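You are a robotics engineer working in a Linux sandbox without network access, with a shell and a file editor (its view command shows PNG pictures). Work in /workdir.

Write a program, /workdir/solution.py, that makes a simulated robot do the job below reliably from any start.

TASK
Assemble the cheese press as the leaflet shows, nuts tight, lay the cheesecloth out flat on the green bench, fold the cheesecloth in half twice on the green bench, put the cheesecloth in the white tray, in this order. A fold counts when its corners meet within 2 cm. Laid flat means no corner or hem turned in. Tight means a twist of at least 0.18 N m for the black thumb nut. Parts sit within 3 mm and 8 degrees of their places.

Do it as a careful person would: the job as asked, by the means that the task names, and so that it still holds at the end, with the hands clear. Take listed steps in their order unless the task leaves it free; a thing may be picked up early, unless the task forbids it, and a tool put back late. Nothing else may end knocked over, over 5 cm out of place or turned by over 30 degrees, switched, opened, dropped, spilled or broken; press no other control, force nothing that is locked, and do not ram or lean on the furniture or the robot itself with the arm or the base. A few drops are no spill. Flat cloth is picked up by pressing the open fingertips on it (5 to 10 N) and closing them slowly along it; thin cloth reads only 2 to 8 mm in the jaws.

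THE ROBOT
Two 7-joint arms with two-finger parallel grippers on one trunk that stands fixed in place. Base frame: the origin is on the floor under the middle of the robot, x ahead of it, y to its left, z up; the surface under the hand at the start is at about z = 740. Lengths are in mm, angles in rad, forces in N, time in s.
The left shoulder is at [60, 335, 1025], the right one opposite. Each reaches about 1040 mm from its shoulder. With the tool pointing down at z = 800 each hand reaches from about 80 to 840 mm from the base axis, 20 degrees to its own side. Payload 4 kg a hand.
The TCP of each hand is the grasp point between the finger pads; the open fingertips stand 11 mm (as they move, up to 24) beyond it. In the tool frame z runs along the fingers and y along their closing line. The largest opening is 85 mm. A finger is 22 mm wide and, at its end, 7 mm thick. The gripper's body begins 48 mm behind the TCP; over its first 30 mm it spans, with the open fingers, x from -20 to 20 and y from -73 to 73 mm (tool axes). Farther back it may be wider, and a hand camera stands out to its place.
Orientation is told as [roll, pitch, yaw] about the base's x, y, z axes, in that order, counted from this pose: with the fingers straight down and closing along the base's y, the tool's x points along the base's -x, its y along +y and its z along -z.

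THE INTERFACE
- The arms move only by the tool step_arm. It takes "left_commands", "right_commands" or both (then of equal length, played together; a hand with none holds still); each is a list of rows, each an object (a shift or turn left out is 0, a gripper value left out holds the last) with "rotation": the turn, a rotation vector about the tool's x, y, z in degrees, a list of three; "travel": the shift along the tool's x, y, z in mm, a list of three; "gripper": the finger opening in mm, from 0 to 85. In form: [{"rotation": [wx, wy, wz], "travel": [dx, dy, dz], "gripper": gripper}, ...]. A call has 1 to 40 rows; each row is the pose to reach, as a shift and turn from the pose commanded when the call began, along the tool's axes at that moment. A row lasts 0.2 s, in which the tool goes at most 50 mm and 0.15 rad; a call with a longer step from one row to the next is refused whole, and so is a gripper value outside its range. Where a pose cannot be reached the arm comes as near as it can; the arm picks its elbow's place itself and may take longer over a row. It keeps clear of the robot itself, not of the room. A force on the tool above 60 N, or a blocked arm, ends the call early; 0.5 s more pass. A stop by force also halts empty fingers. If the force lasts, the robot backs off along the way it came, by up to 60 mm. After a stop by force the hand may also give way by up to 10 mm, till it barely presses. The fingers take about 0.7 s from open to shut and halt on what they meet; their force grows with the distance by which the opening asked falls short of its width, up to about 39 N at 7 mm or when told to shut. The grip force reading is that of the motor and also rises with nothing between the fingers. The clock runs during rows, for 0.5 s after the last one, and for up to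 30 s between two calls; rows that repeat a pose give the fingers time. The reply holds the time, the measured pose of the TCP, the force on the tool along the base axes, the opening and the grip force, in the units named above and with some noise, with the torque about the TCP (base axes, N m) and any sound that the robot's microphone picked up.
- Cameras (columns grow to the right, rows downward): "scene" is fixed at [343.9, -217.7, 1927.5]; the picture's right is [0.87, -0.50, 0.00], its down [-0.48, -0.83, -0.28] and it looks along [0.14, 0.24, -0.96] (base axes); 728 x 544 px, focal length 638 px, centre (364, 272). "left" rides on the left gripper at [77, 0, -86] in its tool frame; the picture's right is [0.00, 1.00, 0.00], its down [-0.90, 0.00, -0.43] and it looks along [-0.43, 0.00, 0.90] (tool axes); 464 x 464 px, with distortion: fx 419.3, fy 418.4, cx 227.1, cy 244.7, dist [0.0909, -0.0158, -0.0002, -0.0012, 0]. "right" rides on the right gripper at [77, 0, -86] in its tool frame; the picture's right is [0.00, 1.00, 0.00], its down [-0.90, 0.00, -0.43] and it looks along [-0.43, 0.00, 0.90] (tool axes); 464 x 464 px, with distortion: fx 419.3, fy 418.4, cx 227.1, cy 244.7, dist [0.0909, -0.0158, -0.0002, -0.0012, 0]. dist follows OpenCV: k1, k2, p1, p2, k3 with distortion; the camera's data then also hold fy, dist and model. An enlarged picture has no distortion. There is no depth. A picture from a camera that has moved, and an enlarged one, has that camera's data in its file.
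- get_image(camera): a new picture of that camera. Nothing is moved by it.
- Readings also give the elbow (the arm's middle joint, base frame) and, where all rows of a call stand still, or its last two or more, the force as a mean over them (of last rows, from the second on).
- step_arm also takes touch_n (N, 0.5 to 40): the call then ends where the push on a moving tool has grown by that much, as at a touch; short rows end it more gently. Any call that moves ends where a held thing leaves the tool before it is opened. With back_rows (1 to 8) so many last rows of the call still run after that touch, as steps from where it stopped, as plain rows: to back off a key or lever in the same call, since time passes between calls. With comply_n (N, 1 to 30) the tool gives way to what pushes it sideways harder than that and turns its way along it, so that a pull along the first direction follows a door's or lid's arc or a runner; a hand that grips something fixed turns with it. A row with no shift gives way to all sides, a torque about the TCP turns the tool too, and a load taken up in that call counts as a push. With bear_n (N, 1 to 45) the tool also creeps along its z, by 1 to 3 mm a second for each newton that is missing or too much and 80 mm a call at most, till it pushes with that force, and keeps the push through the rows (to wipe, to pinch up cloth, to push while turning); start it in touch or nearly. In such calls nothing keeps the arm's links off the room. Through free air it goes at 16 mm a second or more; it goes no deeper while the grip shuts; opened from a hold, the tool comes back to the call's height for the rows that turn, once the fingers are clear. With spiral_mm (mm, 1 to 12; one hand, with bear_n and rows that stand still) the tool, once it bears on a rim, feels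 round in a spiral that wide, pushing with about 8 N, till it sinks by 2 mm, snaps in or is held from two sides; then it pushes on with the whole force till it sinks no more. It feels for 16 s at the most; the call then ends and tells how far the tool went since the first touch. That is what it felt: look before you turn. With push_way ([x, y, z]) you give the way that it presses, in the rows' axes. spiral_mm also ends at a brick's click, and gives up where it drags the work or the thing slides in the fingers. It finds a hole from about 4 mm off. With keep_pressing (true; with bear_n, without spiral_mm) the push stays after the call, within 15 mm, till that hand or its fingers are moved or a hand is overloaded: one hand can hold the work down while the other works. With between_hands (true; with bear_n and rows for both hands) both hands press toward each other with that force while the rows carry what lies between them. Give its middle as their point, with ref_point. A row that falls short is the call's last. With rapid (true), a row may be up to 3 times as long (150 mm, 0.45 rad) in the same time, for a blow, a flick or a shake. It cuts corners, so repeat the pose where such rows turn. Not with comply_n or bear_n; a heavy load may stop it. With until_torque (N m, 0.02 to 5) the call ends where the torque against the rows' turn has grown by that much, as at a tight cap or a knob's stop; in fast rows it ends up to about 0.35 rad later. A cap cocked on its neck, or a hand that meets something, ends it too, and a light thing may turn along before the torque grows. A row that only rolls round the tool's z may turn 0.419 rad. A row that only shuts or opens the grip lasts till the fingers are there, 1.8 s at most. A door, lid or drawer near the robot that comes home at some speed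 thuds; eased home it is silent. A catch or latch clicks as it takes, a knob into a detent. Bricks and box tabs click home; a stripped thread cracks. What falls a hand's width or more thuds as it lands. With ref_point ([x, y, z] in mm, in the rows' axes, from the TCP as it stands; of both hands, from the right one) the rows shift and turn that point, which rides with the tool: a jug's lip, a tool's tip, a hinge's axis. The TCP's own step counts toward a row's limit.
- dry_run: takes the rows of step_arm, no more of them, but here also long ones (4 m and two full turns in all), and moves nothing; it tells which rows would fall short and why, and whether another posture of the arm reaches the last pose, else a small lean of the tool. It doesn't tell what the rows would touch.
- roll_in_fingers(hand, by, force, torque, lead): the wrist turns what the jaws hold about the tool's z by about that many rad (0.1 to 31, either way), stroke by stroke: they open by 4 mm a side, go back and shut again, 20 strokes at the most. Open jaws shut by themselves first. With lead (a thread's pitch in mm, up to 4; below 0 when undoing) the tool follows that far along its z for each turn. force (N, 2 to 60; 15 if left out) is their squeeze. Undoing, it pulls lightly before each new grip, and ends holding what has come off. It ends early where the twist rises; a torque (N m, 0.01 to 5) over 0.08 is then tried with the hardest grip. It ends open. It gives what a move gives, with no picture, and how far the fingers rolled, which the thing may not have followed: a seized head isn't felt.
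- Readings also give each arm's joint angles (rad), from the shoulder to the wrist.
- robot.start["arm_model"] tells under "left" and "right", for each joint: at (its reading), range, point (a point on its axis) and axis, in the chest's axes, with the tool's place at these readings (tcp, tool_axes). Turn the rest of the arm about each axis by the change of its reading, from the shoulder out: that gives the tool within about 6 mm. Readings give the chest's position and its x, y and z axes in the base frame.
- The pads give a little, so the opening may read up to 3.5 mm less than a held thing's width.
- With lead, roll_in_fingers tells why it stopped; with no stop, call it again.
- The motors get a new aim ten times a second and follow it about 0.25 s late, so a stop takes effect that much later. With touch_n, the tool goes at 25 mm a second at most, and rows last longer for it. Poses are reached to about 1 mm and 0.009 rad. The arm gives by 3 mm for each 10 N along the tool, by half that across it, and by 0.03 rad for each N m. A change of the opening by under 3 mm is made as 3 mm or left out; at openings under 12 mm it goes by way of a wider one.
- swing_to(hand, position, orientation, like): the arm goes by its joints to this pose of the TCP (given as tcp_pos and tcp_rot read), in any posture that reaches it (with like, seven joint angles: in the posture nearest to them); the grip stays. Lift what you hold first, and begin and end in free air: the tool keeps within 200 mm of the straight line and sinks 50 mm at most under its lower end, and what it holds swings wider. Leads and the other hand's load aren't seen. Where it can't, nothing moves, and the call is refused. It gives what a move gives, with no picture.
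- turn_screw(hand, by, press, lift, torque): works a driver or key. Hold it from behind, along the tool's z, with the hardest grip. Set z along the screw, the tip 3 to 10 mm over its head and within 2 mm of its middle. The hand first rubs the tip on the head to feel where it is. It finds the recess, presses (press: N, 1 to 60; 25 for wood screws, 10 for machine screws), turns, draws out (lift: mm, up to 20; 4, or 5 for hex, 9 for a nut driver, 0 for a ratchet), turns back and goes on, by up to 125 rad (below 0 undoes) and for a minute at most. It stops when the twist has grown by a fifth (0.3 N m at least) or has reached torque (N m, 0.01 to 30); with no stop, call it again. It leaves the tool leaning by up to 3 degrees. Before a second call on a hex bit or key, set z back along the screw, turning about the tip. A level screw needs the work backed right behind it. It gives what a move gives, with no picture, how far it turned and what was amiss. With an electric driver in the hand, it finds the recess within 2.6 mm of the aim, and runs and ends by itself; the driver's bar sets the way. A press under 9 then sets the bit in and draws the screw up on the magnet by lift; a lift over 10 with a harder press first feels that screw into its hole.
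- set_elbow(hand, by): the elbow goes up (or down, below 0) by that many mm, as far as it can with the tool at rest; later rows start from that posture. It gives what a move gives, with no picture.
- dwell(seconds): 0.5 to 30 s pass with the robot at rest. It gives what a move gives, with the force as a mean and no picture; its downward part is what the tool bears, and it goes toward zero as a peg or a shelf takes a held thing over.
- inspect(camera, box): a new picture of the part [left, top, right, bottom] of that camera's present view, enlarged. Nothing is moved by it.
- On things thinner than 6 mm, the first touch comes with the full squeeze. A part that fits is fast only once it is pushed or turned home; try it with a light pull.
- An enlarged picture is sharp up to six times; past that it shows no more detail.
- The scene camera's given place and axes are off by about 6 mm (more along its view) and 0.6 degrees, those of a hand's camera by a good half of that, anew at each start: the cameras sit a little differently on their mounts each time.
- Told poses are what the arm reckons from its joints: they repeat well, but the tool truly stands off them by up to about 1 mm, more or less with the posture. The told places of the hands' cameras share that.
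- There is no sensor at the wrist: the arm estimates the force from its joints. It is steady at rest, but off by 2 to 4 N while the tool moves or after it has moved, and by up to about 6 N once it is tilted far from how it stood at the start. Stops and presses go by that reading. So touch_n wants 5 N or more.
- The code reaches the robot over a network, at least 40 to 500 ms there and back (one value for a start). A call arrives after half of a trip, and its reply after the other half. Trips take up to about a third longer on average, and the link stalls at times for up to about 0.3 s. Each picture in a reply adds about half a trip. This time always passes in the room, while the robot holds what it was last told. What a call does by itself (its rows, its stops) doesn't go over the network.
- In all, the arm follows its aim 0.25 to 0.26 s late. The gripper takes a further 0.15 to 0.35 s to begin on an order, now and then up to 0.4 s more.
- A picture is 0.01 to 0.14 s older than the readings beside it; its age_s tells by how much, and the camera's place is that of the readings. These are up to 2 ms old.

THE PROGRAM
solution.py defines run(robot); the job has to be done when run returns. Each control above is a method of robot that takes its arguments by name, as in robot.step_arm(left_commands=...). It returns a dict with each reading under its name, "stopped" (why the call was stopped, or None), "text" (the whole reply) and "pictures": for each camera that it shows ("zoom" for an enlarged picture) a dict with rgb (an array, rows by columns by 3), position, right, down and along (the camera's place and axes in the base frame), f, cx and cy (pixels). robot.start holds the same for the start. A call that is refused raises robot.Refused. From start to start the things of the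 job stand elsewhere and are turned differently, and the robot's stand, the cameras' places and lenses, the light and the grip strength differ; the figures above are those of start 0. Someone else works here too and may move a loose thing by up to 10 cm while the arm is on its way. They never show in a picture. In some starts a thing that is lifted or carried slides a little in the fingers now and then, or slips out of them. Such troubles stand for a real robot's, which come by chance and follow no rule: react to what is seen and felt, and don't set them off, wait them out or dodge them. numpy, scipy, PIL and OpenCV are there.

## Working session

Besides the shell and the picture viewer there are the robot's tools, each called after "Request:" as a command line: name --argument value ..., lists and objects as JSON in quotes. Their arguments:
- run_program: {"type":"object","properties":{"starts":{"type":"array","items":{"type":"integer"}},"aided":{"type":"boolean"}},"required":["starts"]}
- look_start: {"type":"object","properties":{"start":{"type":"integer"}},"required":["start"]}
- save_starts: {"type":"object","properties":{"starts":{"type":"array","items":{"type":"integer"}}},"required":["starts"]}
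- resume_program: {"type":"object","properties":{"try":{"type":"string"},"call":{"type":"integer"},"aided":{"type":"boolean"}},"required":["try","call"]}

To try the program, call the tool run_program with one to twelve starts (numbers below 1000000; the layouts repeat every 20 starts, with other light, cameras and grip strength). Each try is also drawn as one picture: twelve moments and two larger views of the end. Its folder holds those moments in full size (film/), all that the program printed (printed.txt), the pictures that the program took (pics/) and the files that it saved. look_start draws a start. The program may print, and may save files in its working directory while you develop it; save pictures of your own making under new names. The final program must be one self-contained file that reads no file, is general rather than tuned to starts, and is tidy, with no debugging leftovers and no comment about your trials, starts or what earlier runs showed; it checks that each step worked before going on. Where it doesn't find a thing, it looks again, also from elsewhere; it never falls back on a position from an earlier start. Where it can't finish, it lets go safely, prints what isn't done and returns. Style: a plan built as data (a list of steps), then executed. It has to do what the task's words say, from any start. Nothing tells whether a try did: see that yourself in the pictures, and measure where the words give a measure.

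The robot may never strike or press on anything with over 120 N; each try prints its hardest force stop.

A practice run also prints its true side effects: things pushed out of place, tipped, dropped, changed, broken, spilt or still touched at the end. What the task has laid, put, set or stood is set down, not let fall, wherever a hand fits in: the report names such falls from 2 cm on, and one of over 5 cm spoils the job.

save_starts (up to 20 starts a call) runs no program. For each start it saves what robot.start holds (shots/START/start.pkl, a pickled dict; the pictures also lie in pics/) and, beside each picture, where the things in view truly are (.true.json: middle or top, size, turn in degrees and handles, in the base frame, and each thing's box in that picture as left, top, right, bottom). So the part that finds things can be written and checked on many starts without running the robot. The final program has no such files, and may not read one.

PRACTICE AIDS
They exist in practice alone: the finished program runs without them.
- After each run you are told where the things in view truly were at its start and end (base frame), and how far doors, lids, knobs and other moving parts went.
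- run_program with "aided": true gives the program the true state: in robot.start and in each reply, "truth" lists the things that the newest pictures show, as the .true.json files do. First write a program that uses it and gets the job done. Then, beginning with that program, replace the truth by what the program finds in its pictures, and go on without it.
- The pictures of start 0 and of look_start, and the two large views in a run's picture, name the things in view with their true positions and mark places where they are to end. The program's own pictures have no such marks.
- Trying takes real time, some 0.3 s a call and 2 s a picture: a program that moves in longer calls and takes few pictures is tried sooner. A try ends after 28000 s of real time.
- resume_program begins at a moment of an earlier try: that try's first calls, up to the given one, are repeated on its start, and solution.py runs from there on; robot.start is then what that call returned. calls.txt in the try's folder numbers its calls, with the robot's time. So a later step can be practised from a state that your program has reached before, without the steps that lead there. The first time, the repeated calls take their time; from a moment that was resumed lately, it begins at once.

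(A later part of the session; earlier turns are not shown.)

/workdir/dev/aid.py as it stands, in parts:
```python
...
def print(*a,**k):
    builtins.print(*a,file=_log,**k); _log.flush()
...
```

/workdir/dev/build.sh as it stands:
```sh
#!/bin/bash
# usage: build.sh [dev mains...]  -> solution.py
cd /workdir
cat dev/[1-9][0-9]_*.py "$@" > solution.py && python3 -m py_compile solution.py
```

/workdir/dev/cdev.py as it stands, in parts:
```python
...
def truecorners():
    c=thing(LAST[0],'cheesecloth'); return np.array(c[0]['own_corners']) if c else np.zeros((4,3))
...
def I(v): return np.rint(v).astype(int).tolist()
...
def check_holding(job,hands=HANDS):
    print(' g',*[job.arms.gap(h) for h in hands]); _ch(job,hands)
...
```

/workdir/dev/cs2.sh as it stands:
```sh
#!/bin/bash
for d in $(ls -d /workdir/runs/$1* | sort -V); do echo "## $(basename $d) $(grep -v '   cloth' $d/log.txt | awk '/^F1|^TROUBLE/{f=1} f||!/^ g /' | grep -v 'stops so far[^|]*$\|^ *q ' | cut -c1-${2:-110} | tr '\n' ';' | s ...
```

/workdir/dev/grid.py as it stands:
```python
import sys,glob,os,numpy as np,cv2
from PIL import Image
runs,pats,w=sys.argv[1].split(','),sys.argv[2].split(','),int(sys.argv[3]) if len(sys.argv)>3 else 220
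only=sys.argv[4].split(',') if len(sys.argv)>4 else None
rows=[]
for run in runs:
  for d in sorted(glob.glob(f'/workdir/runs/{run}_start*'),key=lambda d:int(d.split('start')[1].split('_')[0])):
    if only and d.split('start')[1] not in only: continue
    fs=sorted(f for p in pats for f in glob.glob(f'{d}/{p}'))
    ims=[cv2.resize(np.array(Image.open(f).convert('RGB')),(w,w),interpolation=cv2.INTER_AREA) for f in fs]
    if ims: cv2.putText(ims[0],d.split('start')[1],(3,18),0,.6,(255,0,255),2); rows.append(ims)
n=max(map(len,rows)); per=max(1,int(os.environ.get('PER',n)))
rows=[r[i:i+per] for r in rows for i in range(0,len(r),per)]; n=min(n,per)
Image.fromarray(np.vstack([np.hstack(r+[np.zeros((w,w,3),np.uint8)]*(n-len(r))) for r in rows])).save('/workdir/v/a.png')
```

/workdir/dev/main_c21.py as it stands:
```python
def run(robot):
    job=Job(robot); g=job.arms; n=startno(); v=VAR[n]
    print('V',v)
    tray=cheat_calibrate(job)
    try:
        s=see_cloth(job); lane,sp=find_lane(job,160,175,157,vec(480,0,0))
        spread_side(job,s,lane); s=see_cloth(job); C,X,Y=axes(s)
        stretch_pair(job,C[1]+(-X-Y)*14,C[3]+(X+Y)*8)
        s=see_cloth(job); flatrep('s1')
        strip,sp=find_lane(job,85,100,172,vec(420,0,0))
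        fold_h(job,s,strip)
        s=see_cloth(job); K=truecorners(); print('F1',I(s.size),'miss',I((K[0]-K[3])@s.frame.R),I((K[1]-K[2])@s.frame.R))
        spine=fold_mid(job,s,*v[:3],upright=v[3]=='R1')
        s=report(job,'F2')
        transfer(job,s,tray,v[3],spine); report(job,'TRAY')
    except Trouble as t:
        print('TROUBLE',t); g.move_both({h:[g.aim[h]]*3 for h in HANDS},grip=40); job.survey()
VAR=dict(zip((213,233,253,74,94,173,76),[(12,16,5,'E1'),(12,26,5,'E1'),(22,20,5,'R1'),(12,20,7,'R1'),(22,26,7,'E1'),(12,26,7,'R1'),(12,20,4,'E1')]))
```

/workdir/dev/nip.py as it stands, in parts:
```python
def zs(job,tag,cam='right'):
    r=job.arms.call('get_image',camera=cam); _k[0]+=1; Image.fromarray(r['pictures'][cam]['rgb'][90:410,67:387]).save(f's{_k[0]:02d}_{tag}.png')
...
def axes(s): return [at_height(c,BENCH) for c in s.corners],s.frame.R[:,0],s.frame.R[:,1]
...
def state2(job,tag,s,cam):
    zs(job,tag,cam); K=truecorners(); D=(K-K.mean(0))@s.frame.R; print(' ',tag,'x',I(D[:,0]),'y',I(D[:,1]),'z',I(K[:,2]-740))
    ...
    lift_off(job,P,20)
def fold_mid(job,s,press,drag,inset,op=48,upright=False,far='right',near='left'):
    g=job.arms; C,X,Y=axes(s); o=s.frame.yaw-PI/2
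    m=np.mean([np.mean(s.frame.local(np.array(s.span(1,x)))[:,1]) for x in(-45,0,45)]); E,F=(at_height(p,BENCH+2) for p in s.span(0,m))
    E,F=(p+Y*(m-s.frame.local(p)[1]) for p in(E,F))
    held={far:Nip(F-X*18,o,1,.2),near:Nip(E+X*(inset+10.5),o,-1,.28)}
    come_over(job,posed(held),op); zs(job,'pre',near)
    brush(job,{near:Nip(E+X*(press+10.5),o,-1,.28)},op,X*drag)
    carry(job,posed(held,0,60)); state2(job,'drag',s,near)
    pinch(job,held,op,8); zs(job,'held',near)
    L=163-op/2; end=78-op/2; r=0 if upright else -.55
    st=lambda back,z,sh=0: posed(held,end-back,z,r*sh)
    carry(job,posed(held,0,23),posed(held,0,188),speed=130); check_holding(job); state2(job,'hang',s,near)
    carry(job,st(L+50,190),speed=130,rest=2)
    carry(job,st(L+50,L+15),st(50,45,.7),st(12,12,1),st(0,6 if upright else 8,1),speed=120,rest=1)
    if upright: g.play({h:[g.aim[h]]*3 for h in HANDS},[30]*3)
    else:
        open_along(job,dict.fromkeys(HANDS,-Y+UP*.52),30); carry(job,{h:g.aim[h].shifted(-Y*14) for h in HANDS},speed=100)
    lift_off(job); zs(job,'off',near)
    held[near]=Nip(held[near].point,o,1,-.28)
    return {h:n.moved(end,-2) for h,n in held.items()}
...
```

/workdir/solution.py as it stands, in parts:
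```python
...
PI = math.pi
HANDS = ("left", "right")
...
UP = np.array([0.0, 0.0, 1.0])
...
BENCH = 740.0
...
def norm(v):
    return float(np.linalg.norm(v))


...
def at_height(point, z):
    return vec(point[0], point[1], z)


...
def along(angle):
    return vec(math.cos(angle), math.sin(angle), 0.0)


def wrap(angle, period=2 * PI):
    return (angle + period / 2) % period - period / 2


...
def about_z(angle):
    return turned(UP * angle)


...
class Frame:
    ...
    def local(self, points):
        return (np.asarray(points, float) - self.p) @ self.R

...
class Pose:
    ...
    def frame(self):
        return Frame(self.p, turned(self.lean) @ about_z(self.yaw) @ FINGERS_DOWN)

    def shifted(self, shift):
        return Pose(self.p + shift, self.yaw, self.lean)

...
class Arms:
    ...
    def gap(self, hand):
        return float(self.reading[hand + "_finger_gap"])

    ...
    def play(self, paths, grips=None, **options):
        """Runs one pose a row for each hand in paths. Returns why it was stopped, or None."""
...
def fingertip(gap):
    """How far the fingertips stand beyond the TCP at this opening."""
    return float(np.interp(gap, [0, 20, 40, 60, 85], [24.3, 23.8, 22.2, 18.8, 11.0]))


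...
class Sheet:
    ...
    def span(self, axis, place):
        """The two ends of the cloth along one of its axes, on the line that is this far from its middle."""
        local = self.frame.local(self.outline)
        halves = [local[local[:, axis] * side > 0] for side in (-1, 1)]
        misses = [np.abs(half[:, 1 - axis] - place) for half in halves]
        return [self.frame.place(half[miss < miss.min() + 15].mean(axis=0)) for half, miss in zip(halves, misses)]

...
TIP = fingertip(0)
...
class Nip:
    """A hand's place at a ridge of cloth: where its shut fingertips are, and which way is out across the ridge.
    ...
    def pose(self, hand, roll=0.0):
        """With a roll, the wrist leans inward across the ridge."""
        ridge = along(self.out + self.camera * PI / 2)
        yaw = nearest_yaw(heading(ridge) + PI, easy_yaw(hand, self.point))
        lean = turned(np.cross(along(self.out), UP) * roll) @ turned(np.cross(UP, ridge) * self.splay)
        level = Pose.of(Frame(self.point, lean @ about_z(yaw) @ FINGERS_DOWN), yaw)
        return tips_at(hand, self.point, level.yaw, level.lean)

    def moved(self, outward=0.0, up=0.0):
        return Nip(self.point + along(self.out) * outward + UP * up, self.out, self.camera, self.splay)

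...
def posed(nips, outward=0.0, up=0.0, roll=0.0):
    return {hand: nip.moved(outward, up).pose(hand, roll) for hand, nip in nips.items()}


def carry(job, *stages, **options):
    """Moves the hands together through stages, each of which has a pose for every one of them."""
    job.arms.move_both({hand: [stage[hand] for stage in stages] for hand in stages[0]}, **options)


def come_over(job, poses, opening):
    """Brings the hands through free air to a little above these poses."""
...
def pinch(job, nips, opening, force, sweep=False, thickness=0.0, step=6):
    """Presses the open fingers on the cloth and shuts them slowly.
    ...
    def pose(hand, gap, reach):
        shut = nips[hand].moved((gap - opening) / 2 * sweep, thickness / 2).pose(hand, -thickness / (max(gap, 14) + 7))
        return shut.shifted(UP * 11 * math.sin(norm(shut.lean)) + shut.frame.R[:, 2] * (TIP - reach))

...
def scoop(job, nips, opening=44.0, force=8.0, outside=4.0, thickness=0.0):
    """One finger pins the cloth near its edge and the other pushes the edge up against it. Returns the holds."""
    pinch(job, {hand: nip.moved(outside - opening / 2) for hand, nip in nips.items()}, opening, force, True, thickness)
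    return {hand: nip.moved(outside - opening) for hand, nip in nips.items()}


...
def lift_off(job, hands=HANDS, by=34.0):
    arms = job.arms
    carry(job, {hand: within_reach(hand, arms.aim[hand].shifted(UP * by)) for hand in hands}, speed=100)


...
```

```bash
cd /workdir; dev/cs2.sh 049 160; python3 dev/grid.py 049 's*far.png,s*held.png,s*hang.png,s*off.png,s*_t.png,s*laid.png' 220
```

```text
## 049_start74 V (12,20,7,'R1');s0 w 310 K2 [-315,149,0] K3 [-310,-128,0];s1 w 314 K2 [-320,144,0] K3 [-307,-164,10];F1 [156,316] miss [-4,0,-9] [1,6,0]; drag x [2,-3,-4,6] y [-156,158,153,-156] z [2,1,1,11]; g 2.3 5.2; g 1.6 2.3; hang x [16,43,-40,-18] y [-22,38,2,-18] z [4,1,57,30]; !! swing_to was refused: it found no way there; nothing moved;F2 [165,148] SPREAD 107 x [37,48,-57,-28] y [2,-13,4,7] z [22,2,1,6]; g 4.3 2.0; g 2.3 1.6; h x [29,46,-51,-24] y [6,-11,11,-6] z [1,1,61,38]; g 2.3 1.6;TRAY [175,149] SPREAD 139 x [-53,-31,77,8] y [-14,-36,35,15] z [17,5,7,5]; 
## 049_start76 V (12,20,4,'E1');s0 w 310 K2 [-313,153,0] K3 [-310,-134,1];s1 w 316 K2 [-319,148,0] K3 [-313,-167,0];F1 [158,318] miss [2,-1,-1] [0,1,-1]; drag x [5,-4,-4,3] y [-156,156,155,-155] z [1,1,2,3]; #66 step_arm: stopped in row 5 (left hand): the held thing left the tool; g 2.3 0.0;TROUBLE the left hand does not hold the cloth; !! swing_to was refused: it found no way there; nothing moved; 
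## 049_start94 V (22,26,7,'E1');s0 w 310 K2 [-314,148,0] K3 [-309,-124,0];s1 w 315 K2 [-320,145,0] K3 [-312,-138,0];F1 [156,323] miss [1,-13,-2] [-11,-9,1]; drag x [-3,-3,9,-3] y [-162,152,159,-149] z [2,2,1,4]; g 7.0 0.0;TROUBLE the left hand does not hold the cloth; 
## 049_start173 V (12,26,7,'R1');s0 w 309 K2 [-313,152,0] K3 [-307,-126,0];s1 w 315 K2 [-319,146,0] K3 [-314,-166,0];F1 [152,321] miss [5,-13,-3] [-3,-11,1]; drag x [-6,3,13,-10] y [-163,150,162,-150] z [1,2,1,4]; #66 step_arm: stopped in row 3 (left hand): the held thing left the tool; g 4.8 0.0;TROUBLE the left hand does not hold the cloth; 
## 049_start213 V (12,16,5,'E1');s0 w 310 K2 [-314,153,0] K3 [-311,-135,1];s1 w 315 K2 [-320,147,0] K3 [-314,-165,0];F1 [157,317] miss [4,-2,-2] [-2,1,-1]; drag x [5,-4,-3,2] y [-157,156,155,-154] z [1,1,2,3]; g 4.3 0.0;TROUBLE the left hand does not hold the cloth; 
## 049_start233 V (12,26,5,'E1');s0 w 309 K2 [-314,152,0] K3 [-308,-128,0];s1 w 314 K2 [-320,145,0] K3 [-313,-167,0];F1 [157,317] miss [0,0,-1] [1,4,-1]; drag x [4,-4,-5,4] y [-155,157,152,-155] z [1,1,2,2]; g 4.9 0.0;TROUBLE the left hand does not hold the cloth; 
## 049_start253 V (22,20,5,'R1');s0 w 309 K2 [-314,151,0] K3 [-308,-124,0];s1 w 315 K2 [-319,148,0] K3 [-313,-162,0];F1 [155,317] miss [3,-2,-2] [3,1,0]; drag x [4,-2,-4,2] y [-156,156,155,-154] z [1,1,1,3]; g 4.8 1.7; g 1.7 2.4; hang x [18,21,-21,-18] y [-9,9,7,-7] z [10,8,46,44];F2 [158,157] SPREAD 73 x [20,28,-29,-20] y [13,25,-7,-30] z [1,8,1,1]; g 2.4 1.7; g 2.4 1.7; h x [35,27,-29,-33] y [-11,10,0,2] z [8,11,55,56]; g 2.4 1.7;TRAY [150,167] SPREAD 108 x [-42,29,19,-7] y [-46,-25,43,29] z [13,5,15,5]; 
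```

View /workdir/v/a.png

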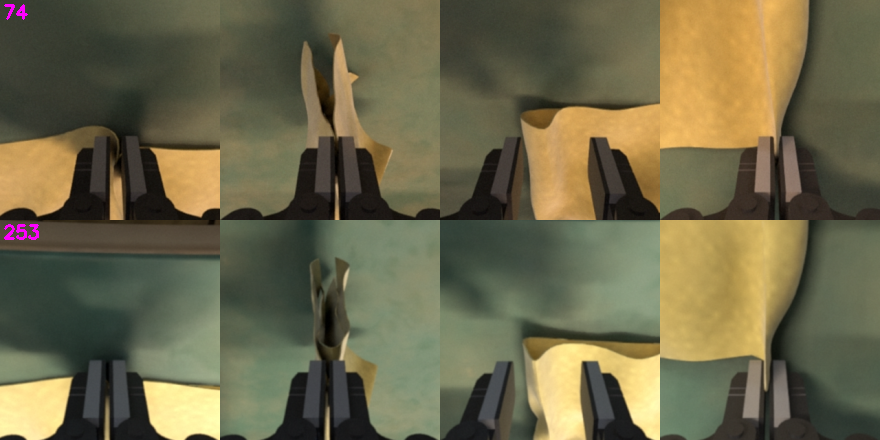

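```bash
cd /workdir; python3 - <<'E'
s=open('dev/nip.py').read()
a=s.index('def fold_mid')
s=s[:a]+'''def opened(nip,hand,op,up=0):
    p=nip.moved(0,up).pose(hand); return p.shifted(UP*11*math.sin(norm(p.lean))+p.frame.R[:,2]*(TIP-fingertip(op)))
def state3(job,tag,s,cam):
    zs(job,tag,cam); K=truecorners(); D=s.frame.local(K); print(' ',tag,'x',I(D[:,0]),'y',I(D[:,1]),'z',I(K[:,2]-740))
def fold_mid(job,s,fin,lift,nop,mode,inset=12,op=48,far='right',near='left'):
    g=job.arms; C,X,Y=axes(s); o=s.frame.yaw-PI/2
    m=np.mean([np.mean(s.frame.local(np.array(s.span(1,x)))[:,1]) for x in(-45,0,45)]); E,F=(at_height(p,BENCH+2) for p in s.span(0,m))
    E,F=(p+Y*(m-s.frame.local(p)[1]) for p in(E,F))
    held={far:Nip(F-X*fin,o,1,.27),near:Nip(E+X*inset,o,-1,.28)}
    come_over(job,posed(held),op); carry(job,{near:opened(held[near],near,op,25)})
    pinch(job,{far:held[far]},op,8)
    carry(job,{far:held[far].moved(0,3+lift).pose(far)},speed=60); state3(job,'far',s,near)
    if mode=='press': pinch(job,{near:held[near]},nop,6)
    else:
        carry(job,{near:opened(held[near],near,nop,8)},grip=nop,rest=2); carry(job,{near:opened(held[near],near,nop,1)},speed=40)
        G=[*np.linspace(nop,14,5),0,0,0]
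        while g.play({near:[opened(held[near],near,x,1) for x in G]},G): G=[x for x in G if x<g.gap(near)-3 or x==0]
    state3(job,'held',s,near)
    L=163-op/2; end=78-op/2
    st=lambda back,z: posed(held,end-back,z)
    carry(job,posed(held,0,30),posed(held,0,188),speed=130); check_holding(job); state2(job,'hang',s,near)
    carry(job,st(L+50,190),speed=130,rest=2)
    carry(job,st(L+50,L+15),st(50,45),st(12,12),st(0,6),speed=120,rest=1)
    g.play({h:[g.aim[h]]*3 for h in HANDS},[30]*3)
    lift_off(job); zs(job,'off',near)
    held[near]=Nip(held[near].point+X*4,o,1,-.28); held[far]=Nip(F-X*20,o,1,.24)
    return {h:n.moved(end,-2) for h,n in held.items()}
def transfer(job,s,tray,spine,land=104):
    g=job.arms; C,X,Y=axes(s); o=s.frame.yaw-PI/2; ty=wrap(tray.yaw,PI/2); T=along(ty)
    held=scoop(job,spine,30,7,23,1.5)
    zs(job,'t','left')
    mid=np.mean([n.point for n in held.values()],0); turn=wrap(ty-o+PI)
    def st(m,turn,z): return {h:Nip(at_height(m,z)+about_z(turn)@(n.point-mid),o+turn,n.camera,n.splay).pose(h) for h,n in held.items()}
    carry(job,st(mid,0,775),speed=80)
    carry(job,st(mid-along(o)*60,0,935),speed=110); check_holding(job,held); state2(job,'h',s,'left')
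    P=lambda x,z: st(tray.p+T*x,turn,744+z)
    carry(job,st(mid-along(o)*60,turn/2,940),P(-land,196),speed=130,rest=3); check_holding(job,held)
    carry(job,P(-land,150),P(-land+45,126),P(15,48),P(56,14),P(68,9),speed=100,rest=1); state2(job,'laid',s,'left')
    g.play({h:[g.aim[h]]*3 for h in HANDS},[30]*3); lift_off(job,held,70)
'''
open('dev/nip.py','w').write(s)
m=open('dev/main_c21.py').read()
m=m.replace("spine=fold_mid(job,s,*v[:3],upright=v[3]=='R1')","spine=fold_mid(job,s,*v)").replace("transfer(job,s,tray,v[3],spine)","transfer(job,s,tray,spine)")
m=m[:m.index('VAR=')]+"VAR=dict(zip((213,233,253,74,94,173,76),[(38,0,36,'hover'),(38,0,36,'press'),(18,15,36,'press'),(45,10,36,'hover'),(45,10,30,'press'),(18,0,48,'press'),(38,22,36,'press')]))\n"
open('dev/main_c21.py','w').write(m)
E
dev/build.sh dev/aid.py dev/cdev.py dev/nip.py dev/main_c21.py && python3 dev/mock.py 213 253; grep -n "^VAR\|^def cheat" solution.py; grep -n "left = max" solution.py
```

```text
213 calls 98 TRAY [246, 208] SPREAD 342 x [128, 141, -151, -118] y [-91, 94, 107, -111] z [1, 1, 1, 1]
253 calls 99 TRAY [246, 208] SPREAD 342 x [128, 141, -151, -118] y [-91, 94, 107, -111] z [1, 1, 1, 1]
1485:def cheat_calibrate(job):
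1630:VAR=dict(zip((213,233,253,74,94,173,76),[(38,0,36,'hover'),(38,0,36,'press'),(18,15,36,'press'),(45,10,36,'hover'),(45,10,30,'press'),(18,0,48,'press'),(38,22,36,'press')]))
1350:        left = max(arms.gap(hand) for hand in nips)
```

Request:
run_program --starts '[213,233,253,74,94,173,76]' --aided true

```text
start 213: the program ran to its end; ended at 271 s after 98 calls; force stops 0; side effects: none; picture: runs/050_start213/film.png
truly, at the start (base frame, mm): cheese press base middle [640.0, 304.0, 810.0], turned -148.0 degrees; cheese hoop middle [421.0, 391.0, 775.0], turned 24.0 degrees; wooden follower middle [395.0, 248.0, 784.0], turned 89.0 degrees; press bar middle [312.0, 312.0, 766.0], turned -88.0 degrees; black thumb nut middle [290.0, 170.0, 757.0], turned 18.0 degrees; black thumb nut middle [415.0, 147.0, 757.0], turned 173.0 degrees; cheesecloth middle [509.0, -70.0, 751.0], its own corners [[639.0, -145.0, 741.0], [651.0, 20.0, 741.0], [358.0, 10.0, 741.0], [401.0, -207.0, 741.0]], 59% lying open; green bench top [663.0, -170.0, 740.0], turned -90.0 degrees; cloth tray top [595.0, -349.0, 744.0], turned -102.0 degrees; white tray middle [595.0, -349.0, 755.0], turned -102.0 degrees; press parts board middle [383.0, 280.0, 748.0], turned -88.0 degrees
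truly, at the end (base frame, mm): cheese press base middle [640.0, 304.0, 810.0], turned -148.0 degrees; cheese hoop middle [421.0, 391.0, 775.0], turned 24.0 degrees; wooden follower middle [395.0, 248.0, 784.0], turned 89.0 degrees; press bar middle [312.0, 312.0, 766.0], turned -88.0 degrees; black thumb nut middle [290.0, 170.0, 757.0], turned 18.0 degrees; black thumb nut middle [415.0, 140.0, 754.0], turned 176.0 degrees; cheesecloth middle [573.0, -387.0, 755.0], its own corners [[428.0, -438.0, 764.0], [478.0, -408.0, 747.0], [567.0, -288.0, 764.0], [542.0, -292.0, 745.0]], 33% lying open; green bench top [663.0, -170.0, 740.0], turned -90.0 degrees; cloth tray top [595.0, -349.0, 744.0], turned -102.0 degrees; brown shorts middle [661.0, -632.0, 772.0], its own corners (two of the hem, then the upper outer ends) [[618.0, -593.0, 741.0], [638.0, -699.0, 741.0], [666.0, -710.0, 763.0], [575.0, -600.0, 741.0]], the middle of its top edge [675.0, -712.0, 791.0], 21% lying open; white tray middle [595.0, -349.0, 755.0], turned -102.0 degrees; press parts board middle [383.0, 280.0, 748.0], turned -88.0 degrees

start 233: the program ran to its end; ended at 217 s after 90 calls; force stops 0; side effects: none; picture: runs/050_start233/film.png
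truly, at the start (base frame, mm): cheese press base middle [640.0, 304.0, 810.0], turned -148.0 degrees; cheese hoop middle [421.0, 391.0, 775.0], turned 24.0 degrees; wooden follower middle [395.0, 248.0, 784.0], turned 89.0 degrees; press bar middle [312.0, 312.0, 766.0], turned -88.0 degrees; black thumb nut middle [290.0, 170.0, 757.0], turned 18.0 degrees; black thumb nut middle [415.0, 147.0, 757.0], turned 173.0 degrees; cheesecloth middle [509.0, -70.0, 751.0], its own corners [[639.0, -145.0, 741.0], [651.0, 20.0, 741.0], [358.0, 10.0, 741.0], [401.0, -207.0, 741.0]], 59% lying open; green bench top [663.0, -170.0, 740.0], turned -90.0 degrees; cloth tray top [595.0, -349.0, 744.0], turned -102.0 degrees; press parts board middle [383.0, 280.0, 748.0], turned -88.0 degrees; white tray middle [595.0, -349.0, 755.0], turned -102.0 degrees; cheese press leaflet middle [915.0, -67.0, 873.0], turned -91.0 degrees
truly, at the end (base frame, mm): cheese press base middle [640.0, 304.0, 810.0], turned -148.0 degrees; cheese hoop middle [421.0, 391.0, 775.0], turned 24.0 degrees; wooden follower middle [395.0, 248.0, 784.0], turned 89.0 degrees; press bar middle [312.0, 312.0, 766.0], turned -88.0 degrees; black thumb nut middle [290.0, 170.0, 757.0], turned 18.0 degrees; black thumb nut middle [415.0, 147.0, 757.0], turned 173.0 degrees; cheesecloth middle [400.0, -28.0, 746.0], its own corners [[358.0, 71.0, 741.0], [351.0, 74.0, 742.0], [321.0, 45.0, 741.0], [324.0, 22.0, 742.0]], 26% lying open; green bench top [663.0, -170.0, 740.0], turned -90.0 degrees; cloth tray top [595.0, -349.0, 744.0], turned -102.0 degrees; brown shorts middle [661.0, -632.0, 772.0], its own corners (two of the hem, then the upper outer ends) [[618.0, -593.0, 741.0], [638.0, -699.0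, 741.0], [666.0, -710.0, 763.0], [575.0, -600.0, 741.0]], the middle of its top edge [675.0, -712.0, 791.0], 21% lying open; white tray middle [595.0, -349.0, 755.0], turned -102.0 degrees; press parts board middle [383.0, 280.0, 748.0], turned -88.0 degrees

start 253: the program ran to its end; ended at 271 s after 99 calls; force stops 0; side effects: none; picture: runs/050_start253/film.png
truly, at the start (base frame, mm): cheese press base middle [640.0, 304.0, 810.0], turned -149.0 degrees; cheese hoop middle [421.0, 391.0, 775.0], turned 24.0 degrees; wooden follower middle [395.0, 248.0, 784.0], turned 89.0 degrees; press bar middle [312.0, 312.0, 766.0], turned -88.0 degrees; black thumb nut middle [290.0, 170.0, 757.0], turned 18.0 degrees; black thumb nut middle [415.0, 147.0, 757.0], turned 173.0 degrees; cheesecloth middle [509.0, -70.0, 751.0], its own corners [[639.0, -145.0, 741.0], [651.0, 20.0, 741.0], [358.0, 10.0, 741.0], [401.0, -207.0, 741.0]], 59% lying open; green bench top [663.0, -170.0, 740.0], turned -90.0 degrees; cloth tray top [595.0, -350.0, 744.0], turned -102.0 degrees; press parts board middle [383.0, 280.0, 748.0], turned -88.0 degrees; white tray middle [595.0, -350.0, 755.0], turned -102.0 degrees
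truly, at the end (base frame, mm): cheese press base middle [640.0, 304.0, 810.0], turned -149.0 degrees; cheese hoop middle [421.0, 391.0, 775.0], turned 24.0 degrees; wooden follower middle [395.0, 248.0, 784.0], turned 89.0 degrees; press bar middle [312.0, 312.0, 766.0], turned -88.0 degrees; black thumb nut middle [290.0, 170.0, 757.0], turned 18.0 degrees; black thumb nut middle [415.0, 147.0, 757.0], turned 173.0 degrees; cheesecloth middle [585.0, -377.0, 752.0], its own corners [[479.0, -359.0, 751.0], [493.0, -382.0, 745.0], [531.0, -294.0, 745.0], [528.0, -280.0, 745.0]], 28% lying open; green bench top [663.0, -170.0, 740.0], turned -90.0 degrees; cloth tray top [595.0, -350.0, 744.0], turned -102.0 degrees; brown shorts middle [661.0, -632.0, 772.0], its own corners (two of the hem, then the upper outer ends) [[618.0, -593.0, 741.0], [638.0, -700.0, 741.0], [666.0, -711.0, 763.0], [575.0, -600.0, 741.0]], the middle of its top edge [674.0, -712.0, 791.0], 21% lying open; white tray middle [595.0, -350.0, 755.0], turned -102.0 degrees; press parts board middle [383.0, 280.0, 748.0], turned -88.0 degrees

start 74: the program ran to its end; ended at 243 s after 92 calls; force stops 0; side effects: none; picture: runs/050_start74/film.png
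truly, at the start (base frame, mm): cheese press base middle [592.0, 342.0, 810.0], turned -40.0 degrees; cheese hoop middle [401.0, 391.0, 775.0], turned 178.0 degrees; wooden follower middle [389.0, 296.0, 784.0], turned -90.0 degrees; press bar middle [279.0, 356.0, 766.0], turned -90.0 degrees; black thumb nut middle [256.0, 187.0, 757.0], turned -122.0 degrees; black thumb nut middle [349.0, 216.0, 757.0], turned -90.0 degrees; cheesecloth middle [412.0, 29.0, 749.0], its own corners [[541.0, -58.0, 741.0], [555.0, 101.0, 741.0], [262.0, 113.0, 741.0], [296.0, -108.0, 741.0]], 57% lying open; green bench top [613.0, -120.0, 740.0], turned -90.0 degrees; cloth tray top [527.0, -323.0, 744.0], turned -87.0 degrees; press parts board middle [349.0, 321.0, 748.0], turned -90.0 degrees; white tray middle [527.0, -323.0, 755.0], turned -87.0 degrees
truly, at the end (base frame, mm): cheese press base middle [592.0, 342.0, 810.0], turned -40.0 degrees; cheese hoop middle [401.0, 391.0, 775.0], turned 178.0 degrees; wooden follower middle [389.0, 296.0, 784.0], turned -90.0 degrees; press bar middle [279.0, 356.0, 766.0], turned -90.0 degrees; black thumb nut middle [256.0, 187.0, 757.0], turned -122.0 degrees; black thumb nut middle [349.0, 216.0, 757.0], turned -90.0 degrees; cheesecloth middle [451.0, -20.0, 781.0], its own corners [[518.0, -24.0, 741.0], [425.0, 42.0, 744.0], [378.0, -18.0, 741.0], [385.0, -47.0, 741.0]], 18% lying open; green bench top [613.0, -120.0, 740.0], turned -90.0 degrees; cloth tray top [527.0, -323.0, 744.0], turned -87.0 degrees; brown shorts middle [611.0, -582.0, 772.0], its own corners (two of the hem, then the upper outer ends) [[568.0, -543.0, 741.0], [588.0, -649.0, 741.0], [616.0, -661.0, 763.0], [525.0, -550.0, 741.0]], the middle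 of its top edge [625.0, -662.0, 791.0], 21% lying open; press parts board middle [349.0, 321.0, 748.0], turned -90.0 degrees; white tray middle [527.0, -323.0, 755.0], turned -87.0 degrees

start 94: the program ran to its end; ended at 182 s after 71 calls; force stops 0; side effects: none; picture: runs/050_start94/film.png
truly, at the start (base frame, mm): cheese press base middle [592.0, 342.0, 810.0], turned -40.0 degrees; cheese hoop middle [401.0, 391.0, 775.0], turned 178.0 degrees; wooden follower middle [389.0, 296.0, 784.0], turned -90.0 degrees; press bar middle [279.0, 356.0, 766.0], turned -90.0 degrees; black thumb nut middle [256.0, 187.0, 757.0], turned -123.0 degrees; black thumb nut middle [349.0, 216.0, 757.0], turned -90.0 degrees; cheesecloth middle [412.0, 28.0, 749.0], its own corners [[541.0, -58.0, 741.0], [555.0, 101.0, 741.0], [262.0, 113.0, 741.0], [296.0, -108.0, 741.0]], 57% lying open; green bench top [613.0, -120.0, 740.0], turned -90.0 degrees; cloth tray top [527.0, -323.0, 744.0], turned -87.0 degrees; press parts board middle [349.0, 321.0, 748.0], turned -90.0 degrees; white tray middle [527.0, -323.0, 755.0], turned -87.0 degrees
truly, at the end (base frame, mm): cheese press base middle [592.0, 342.0, 810.0], turned -40.0 degrees; cheese hoop middle [401.0, 391.0, 775.0], turned 178.0 degrees; wooden follower middle [389.0, 296.0, 784.0], turned -90.0 degrees; press bar middle [279.0, 356.0, 766.0], turned -90.0 degrees; black thumb nut middle [256.0, 187.0, 757.0], turned -123.0 degrees; black thumb nut middle [349.0, 216.0, 757.0], turned -90.0 degrees; cheesecloth middle [424.0, -4.0, 743.0], its own corners [[370.0, -166.0, 741.0], [347.0, 150.0, 741.0], [347.0, 140.0, 742.0], [379.0, -162.0, 743.0]], 47% lying open; green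 bench top [613.0, -120.0, 740.0], turned -90.0 degrees; cloth tray top [527.0, -323.0, 744.0], turned -87.0 degrees; brown shorts middle [611.0, -582.0, 772.0], its own corners (two of the hem, then the upper outer ends) [[568.0, -543.0, 741.0], [588.0, -650.0, 741.0], [616.0, -661.0, 763.0], [525.0, -550.0, 741.0]], the middle of its top edge [624.0, -662.0, 791.0], 21% lying open; press parts board middle [349.0, 321.0, 748.0], turned -90.0 degrees; white tray middle [527.0, -323.0, 755.0], turned -87.0 degrees

start 173: the program ran to its end; ended at 266 s after 99 calls; force stops 0; side effects: none; picture: runs/050_start173/film.png
truly, at the start (base frame, mm): cheese press base middle [640.0, 304.0, 810.0], turned -148.0 degrees; cheese hoop middle [421.0, 391.0, 775.0], turned 24.0 degrees; wooden follower middle [395.0, 248.0, 784.0], turned 89.0 degrees; press bar middle [312.0, 312.0, 766.0], turned -88.0 degrees; black thumb nut middle [290.0, 170.0, 757.0], turned 18.0 degrees; black thumb nut middle [415.0, 147.0, 757.0], turned 173.0 degrees; cheesecloth middle [509.0, -70.0, 751.0], its own corners [[639.0, -145.0, 741.0], [651.0, 20.0, 741.0], [358.0, 10.0, 741.0], [401.0, -207.0, 741.0]], 59% lying open; green bench top [663.0, -170.0, 740.0], turned -90.0 degrees; cloth tray top [595.0, -349.0, 744.0], turned -102.0 degrees; press parts board middle [383.0, 280.0, 748.0], turned -88.0 degrees; white tray middle [595.0, -349.0, 755.0], turned -102.0 degrees
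truly, at the end (base frame, mm): cheese press base middle [640.0, 304.0, 810.0], turned -148.0 degrees; cheese hoop middle [421.0, 391.0, 775.0], turned 24.0 degrees; wooden follower middle [395.0, 248.0, 784.0], turned 89.0 degrees; press bar middle [312.0, 312.0, 766.0], turned -88.0 degrees; black thumb nut middle [290.0, 170.0, 757.0], turned 18.0 degrees; black thumb nut middle [415.0, 147.0, 757.0], turned 173.0 degrees; cheesecloth middle [593.0, -372.0, 750.0], its own corners [[485.0, -353.0, 763.0], [483.0, -334.0, 745.0], [556.0, -271.0, 752.0], [530.0, -293.0, 745.0]], 30% lying open; green bench top [663.0, -170.0, 740.0], turned -90.0 degrees; cloth tray top [595.0, -349.0, 744.0], turned -102.0 degrees; brown shorts middle [661.0, -632.0, 772.0], its own corners (two of the hem, then the upper outer ends) [[618.0, -593.0, 741.0], [638.0, -699.0, 741.0], [666.0, -710.0, 763.0], [575.0, -600.0, 741.0]], the middle of its top edge [675.0, -712.0, 791.0], 21% lying open; white tray middle [595.0, -349.0, 755.0], turned -102.0 degrees; press parts board middle [383.0, 280.0, 748.0], turned -88.0 degrees

start 76: the program ran to its end; ended at 255 s after 99 calls; force stops 0; side effects: none; picture: runs/050_start76/film.png
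truly, at the start (base frame, mm): cheese press base middle [620.0, 285.0, 810.0], turned -95.0 degrees; cheese hoop middle [362.0, 386.0, 775.0], turned -10.0 degrees; wooden follower middle [378.0, 273.0, 784.0], turned -89.0 degrees; press bar middle [267.0, 331.0, 766.0], turned -89.0 degrees; black thumb nut middle [274.0, 191.0, 757.0], turned -89.0 degrees; black thumb nut middle [386.0, 178.0, 757.0], turned 67.0 degrees; cheesecloth middle [482.0, 20.0, 748.0], its own corners [[615.0, -100.0, 741.0], [625.0, 99.0, 741.0], [332.0, 100.0, 741.0], [369.0, -115.0, 741.0]], 59% lying open; green bench top [613.0, -120.0, 740.0], turned -90.0 degrees; cloth tray top [455.0, -320.0, 744.0], turned -83.0 degrees; press parts board middle [338.0, 298.0, 748.0], turned -89.0 degrees; white tray middle [455.0, -320.0, 755.0], turned -83.0 degrees
truly, at the end (base frame, mm): cheese press base middle [620.0, 285.0, 810.0], turned -95.0 degrees; cheese hoop middle [362.0, 387.0, 775.0], turned -10.0 degrees; wooden follower middle [378.0, 274.0, 784.0], turned -89.0 degrees; press bar middle [267.0, 332.0, 766.0], turned -89.0 degrees; black thumb nut middle [275.0, 192.0, 757.0], turned -89.0 degrees; black thumb nut middle [386.0, 179.0, 757.0], turned 67.0 degrees; cheesecloth middle [465.0, -343.0, 754.0], its own corners [[369.0, -351.0, 762.0], [421.0, -328.0, 745.0], [416.0, -261.0, 749.0], [359.0, -292.0, 745.0]], 27% lying open; green bench top [613.0, -120.0, 740.0], turned -90.0 degrees; cloth tray top [455.0, -320.0, 744.0], turned -83.0 degrees; brown shorts middle [611.0, -582.0, 772.0], its own corners (two of the hem, then the upper outer ends) [[568.0, -543.0, 741.0], [588.0, -650.0, 741.0], [616.0, -661.0, 763.0], [525.0, -550.0, 741.0]], the middle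 of its top edge [624.0, -662.0, 791.0], 21% lying open; white tray middle [455.0, -320.0, 755.0], turned -83.0 degrees; press parts board middle [338.0, 298.0, 748.0], turned -89.0 degrees
```

```bash
cd /workdir; dev/cs2.sh 050 160; python3 dev/grid.py 050 's*far.png,s*held.png,s*hang.png,s*off.png,s*_t.png,s*laid.png' 220
```

```text
## 050_start74 V (45,10,36,'hover');s0 w 309 K2 [-315,148,0] K3 [-311,-137,0];s1 w 316 K2 [-319,144,0] K3 [-312,-167,0];F1 [159,318] miss [68,-21,1] [-1,-18,1]; g 10.1; far x [-1,-65,-65,-68] y [-158,131,143,-140] z [2,2,1,1]; held x [-2,-79,-86,-81] y [-157,118,122,-125] z [2,2,1,1]; g 2.0 10.1; hang x [93,64,-81,-76] y [-15,24,-7,-3] z [1,1,65,72];F2 [204,140] SPREAD 211 x [95,98,-100,-93] y [-48,1,33,15] z [1,6,1,9]; g 5.2 1.6; g 1.6 0.0;TROUBLE the left hand does not hold the cloth; 
## 050_start76 V (38,22,36,'press');s0 w 310 K2 [-314,154,0] K3 [-311,-138,1];s1 w 316 K2 [-320,145,0] K3 [-312,-170,0];F1 [158,316] miss [1,3,-1] [1,5,-1]; g 4.7; far x [-50,-60,-61,-49] y [-150,153,143,-150] z [1,1,2,3]; g 10.9; held x [-55,-68,-74,-56] y [-144,144,128,-143] z [1,2,2,2]; g 10.9 2.3; hang x [20,27,-26,-22] y [3,14,-8,-8] z [13,8,62,49];F2 [162,173] SPREAD 77 x [24,26,-33,-17] y [22,23,-25,-20] z [1,14,1,1]; g 2.9 2.1; g 2.9 2.1; h x [28,30,-38,-20] y [-11,9,5,-3] z [13,16,65,34]; g 2.9 2.1; laid x [-16,29,19,-32] y [-42,-17,48,12] z [31,5,13,5];TRAY [153,162] SPREAD 102 x [-36,21,39,-25] y [-33,-29,36,26] z [22,5,9,5]; 
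## 050_start94 V (45,10,30,'press');s0 w 310 K2 [-315,148,0] K3 [-309,-127,0];s1 w 312 K2 [-318,142,0] K3 [-311,-158,1];F1 [157,317] miss [-1,1,-2] [1,5,0]; g 6.1; far x [-45,-64,-64,-35] y [-160,155,145,-155] z [1,1,2,4]; g 0.0;TROUBLE the left hand does not hold the cloth; 
## 050_start173 V (18,0,48,'press');s0 w 307 K2 [-313,153,0] K3 [-307,-123,0];s1 w 315 K2 [-319,149,0] K3 [-314,-163,0];F1 [154,319] miss [1,-8,-1] [20,-8,1]; g 7.7; far x [-57,-47,-55,-59] y [-162,150,155,-153] z [1,1,1,2]; g 4.0; held x [-59,-47,-65,-68] y [-159,150,144,-139] z [1,1,1,3]; g 1.9 2.4; hang x [35,18,-30,-23] y [-2,14,9,-21] z [8,10,48,46];F2 [161,163] SPREAD 72 x [41,3,-30,-14] y [2,22,-7,-17] z [4,4,1,11]; g 4.5 1.9; g 3.2 1.9; h x [39,28,-40,-26] y [-14,19,4,-9] z [13,9,50,52]; g 3.2 1.9; laid x [-25,-29,38,16] y [-44,-25,46,23] z [23,5,11,5];TRAY [179,156] SPREAD 108 x [-29,-31,43,17] y [-40,-21,41,20] z [23,5,12,5]; 
## 050_start213 V (38,0,36,'hover');s0 w 308 K2 [-314,155,0] K3 [-311,-139,1];s1 w 314 K2 [-321,146,0] K3 [-314,-166,0];F1 [157,316] miss [4,0,-2] [1,5,-1]; g 3.7; far x [-56,-64,-65,-58] y [-150,153,145,-149] z [1,1,2,3]; held x [-65,-71,-71,-68] y [-140,146,137,-138] z [1,1,2,3]; g 2.8 2.8; hang x [-1,3,0,-2] y [-13,14,13,-13] z [42,40,53,51];F2 [156,157] SPREAD 19 x [5,-1,-4,0] y [3,9,-2,-10] z [1,2,2,1]; g 6.8 1.9; g 1.6 1.9; h x [22,61,-33,-50] y [0,5,2,-7] z [1,1,52,46]; g 1.6 1.6; laid x [-81,-30,69,42] y [-77,-51,64,64] z [24,7,25,5];TRAY [131,167] SPREAD 205 x [-26,3,22,2] y [-108,-58,91,75] z [24,7,24,5]; 
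## 050_start233 V (38,0,36,'press');s0 w 310 K2 [-314,155,0] K3 [-308,-125,0];s1 w 316 K2 [-320,148,0] K3 [-313,-140,0];F1 [157,316] miss [1,-1,-3] [2,6,0]; g 4.0; far x [-54,-57,-59,-55] y [-152,155,147,-150] z [1,1,1,3]; g 1.6; held x [-54,-57,-62,-66] y [-152,155,144,-139] z [1,1,1,1]; g 1.6 2.3; hang x [17,11,-18,-11] y [-2,5,2,-6] z [18,18,52,50];F2 [148,168] SPREAD 62 x [20,11,-19,-12] y [20,24,-11,-33] z [1,1,1,2]; g 2.0 0.0;TROUBLE the left hand does not hold the cloth; 
## 050_start253 V (18,15,36,'press');s0 w 309 K2 [-313,150,0] K3 [-309,-129,1];s1 w 315 K2 [-319,150,0] K3 [-313,-165,0];F1 [156,318] miss [0,-2,-1] [-1,-2,0]; g 7.9; far x [-42,-61,-58,-41] y [-157,154,149,-152] z [2,1,2,3]; g 1.7; held x [-45,-61,-61,-52] y [-154,154,146,-142] z [1,1,2,2]; g 1.7 2.4; hang x [19,24,-22,-22] y [-9,3,10,-3] z [10,7,53,51];F2 [160,170] SPREAD 83 x [25,32,-26,-31] y [24,23,-16,-31] z [1,14,1,6]; g 2.9 1.7; g 2.9 1.7; h x [33,45,-35,-43] y [-12,2,4,5] z [8,18,53,50]; g 2.4 1.7; laid x [-21,-8,18,12] y [-37,-56,39,54] z [10,5,5,5];TRAY [167,155] SPREAD 108 x [-27,-11,21,17] y [-32,-54,36,50] z [11,5,5,5]; 
```

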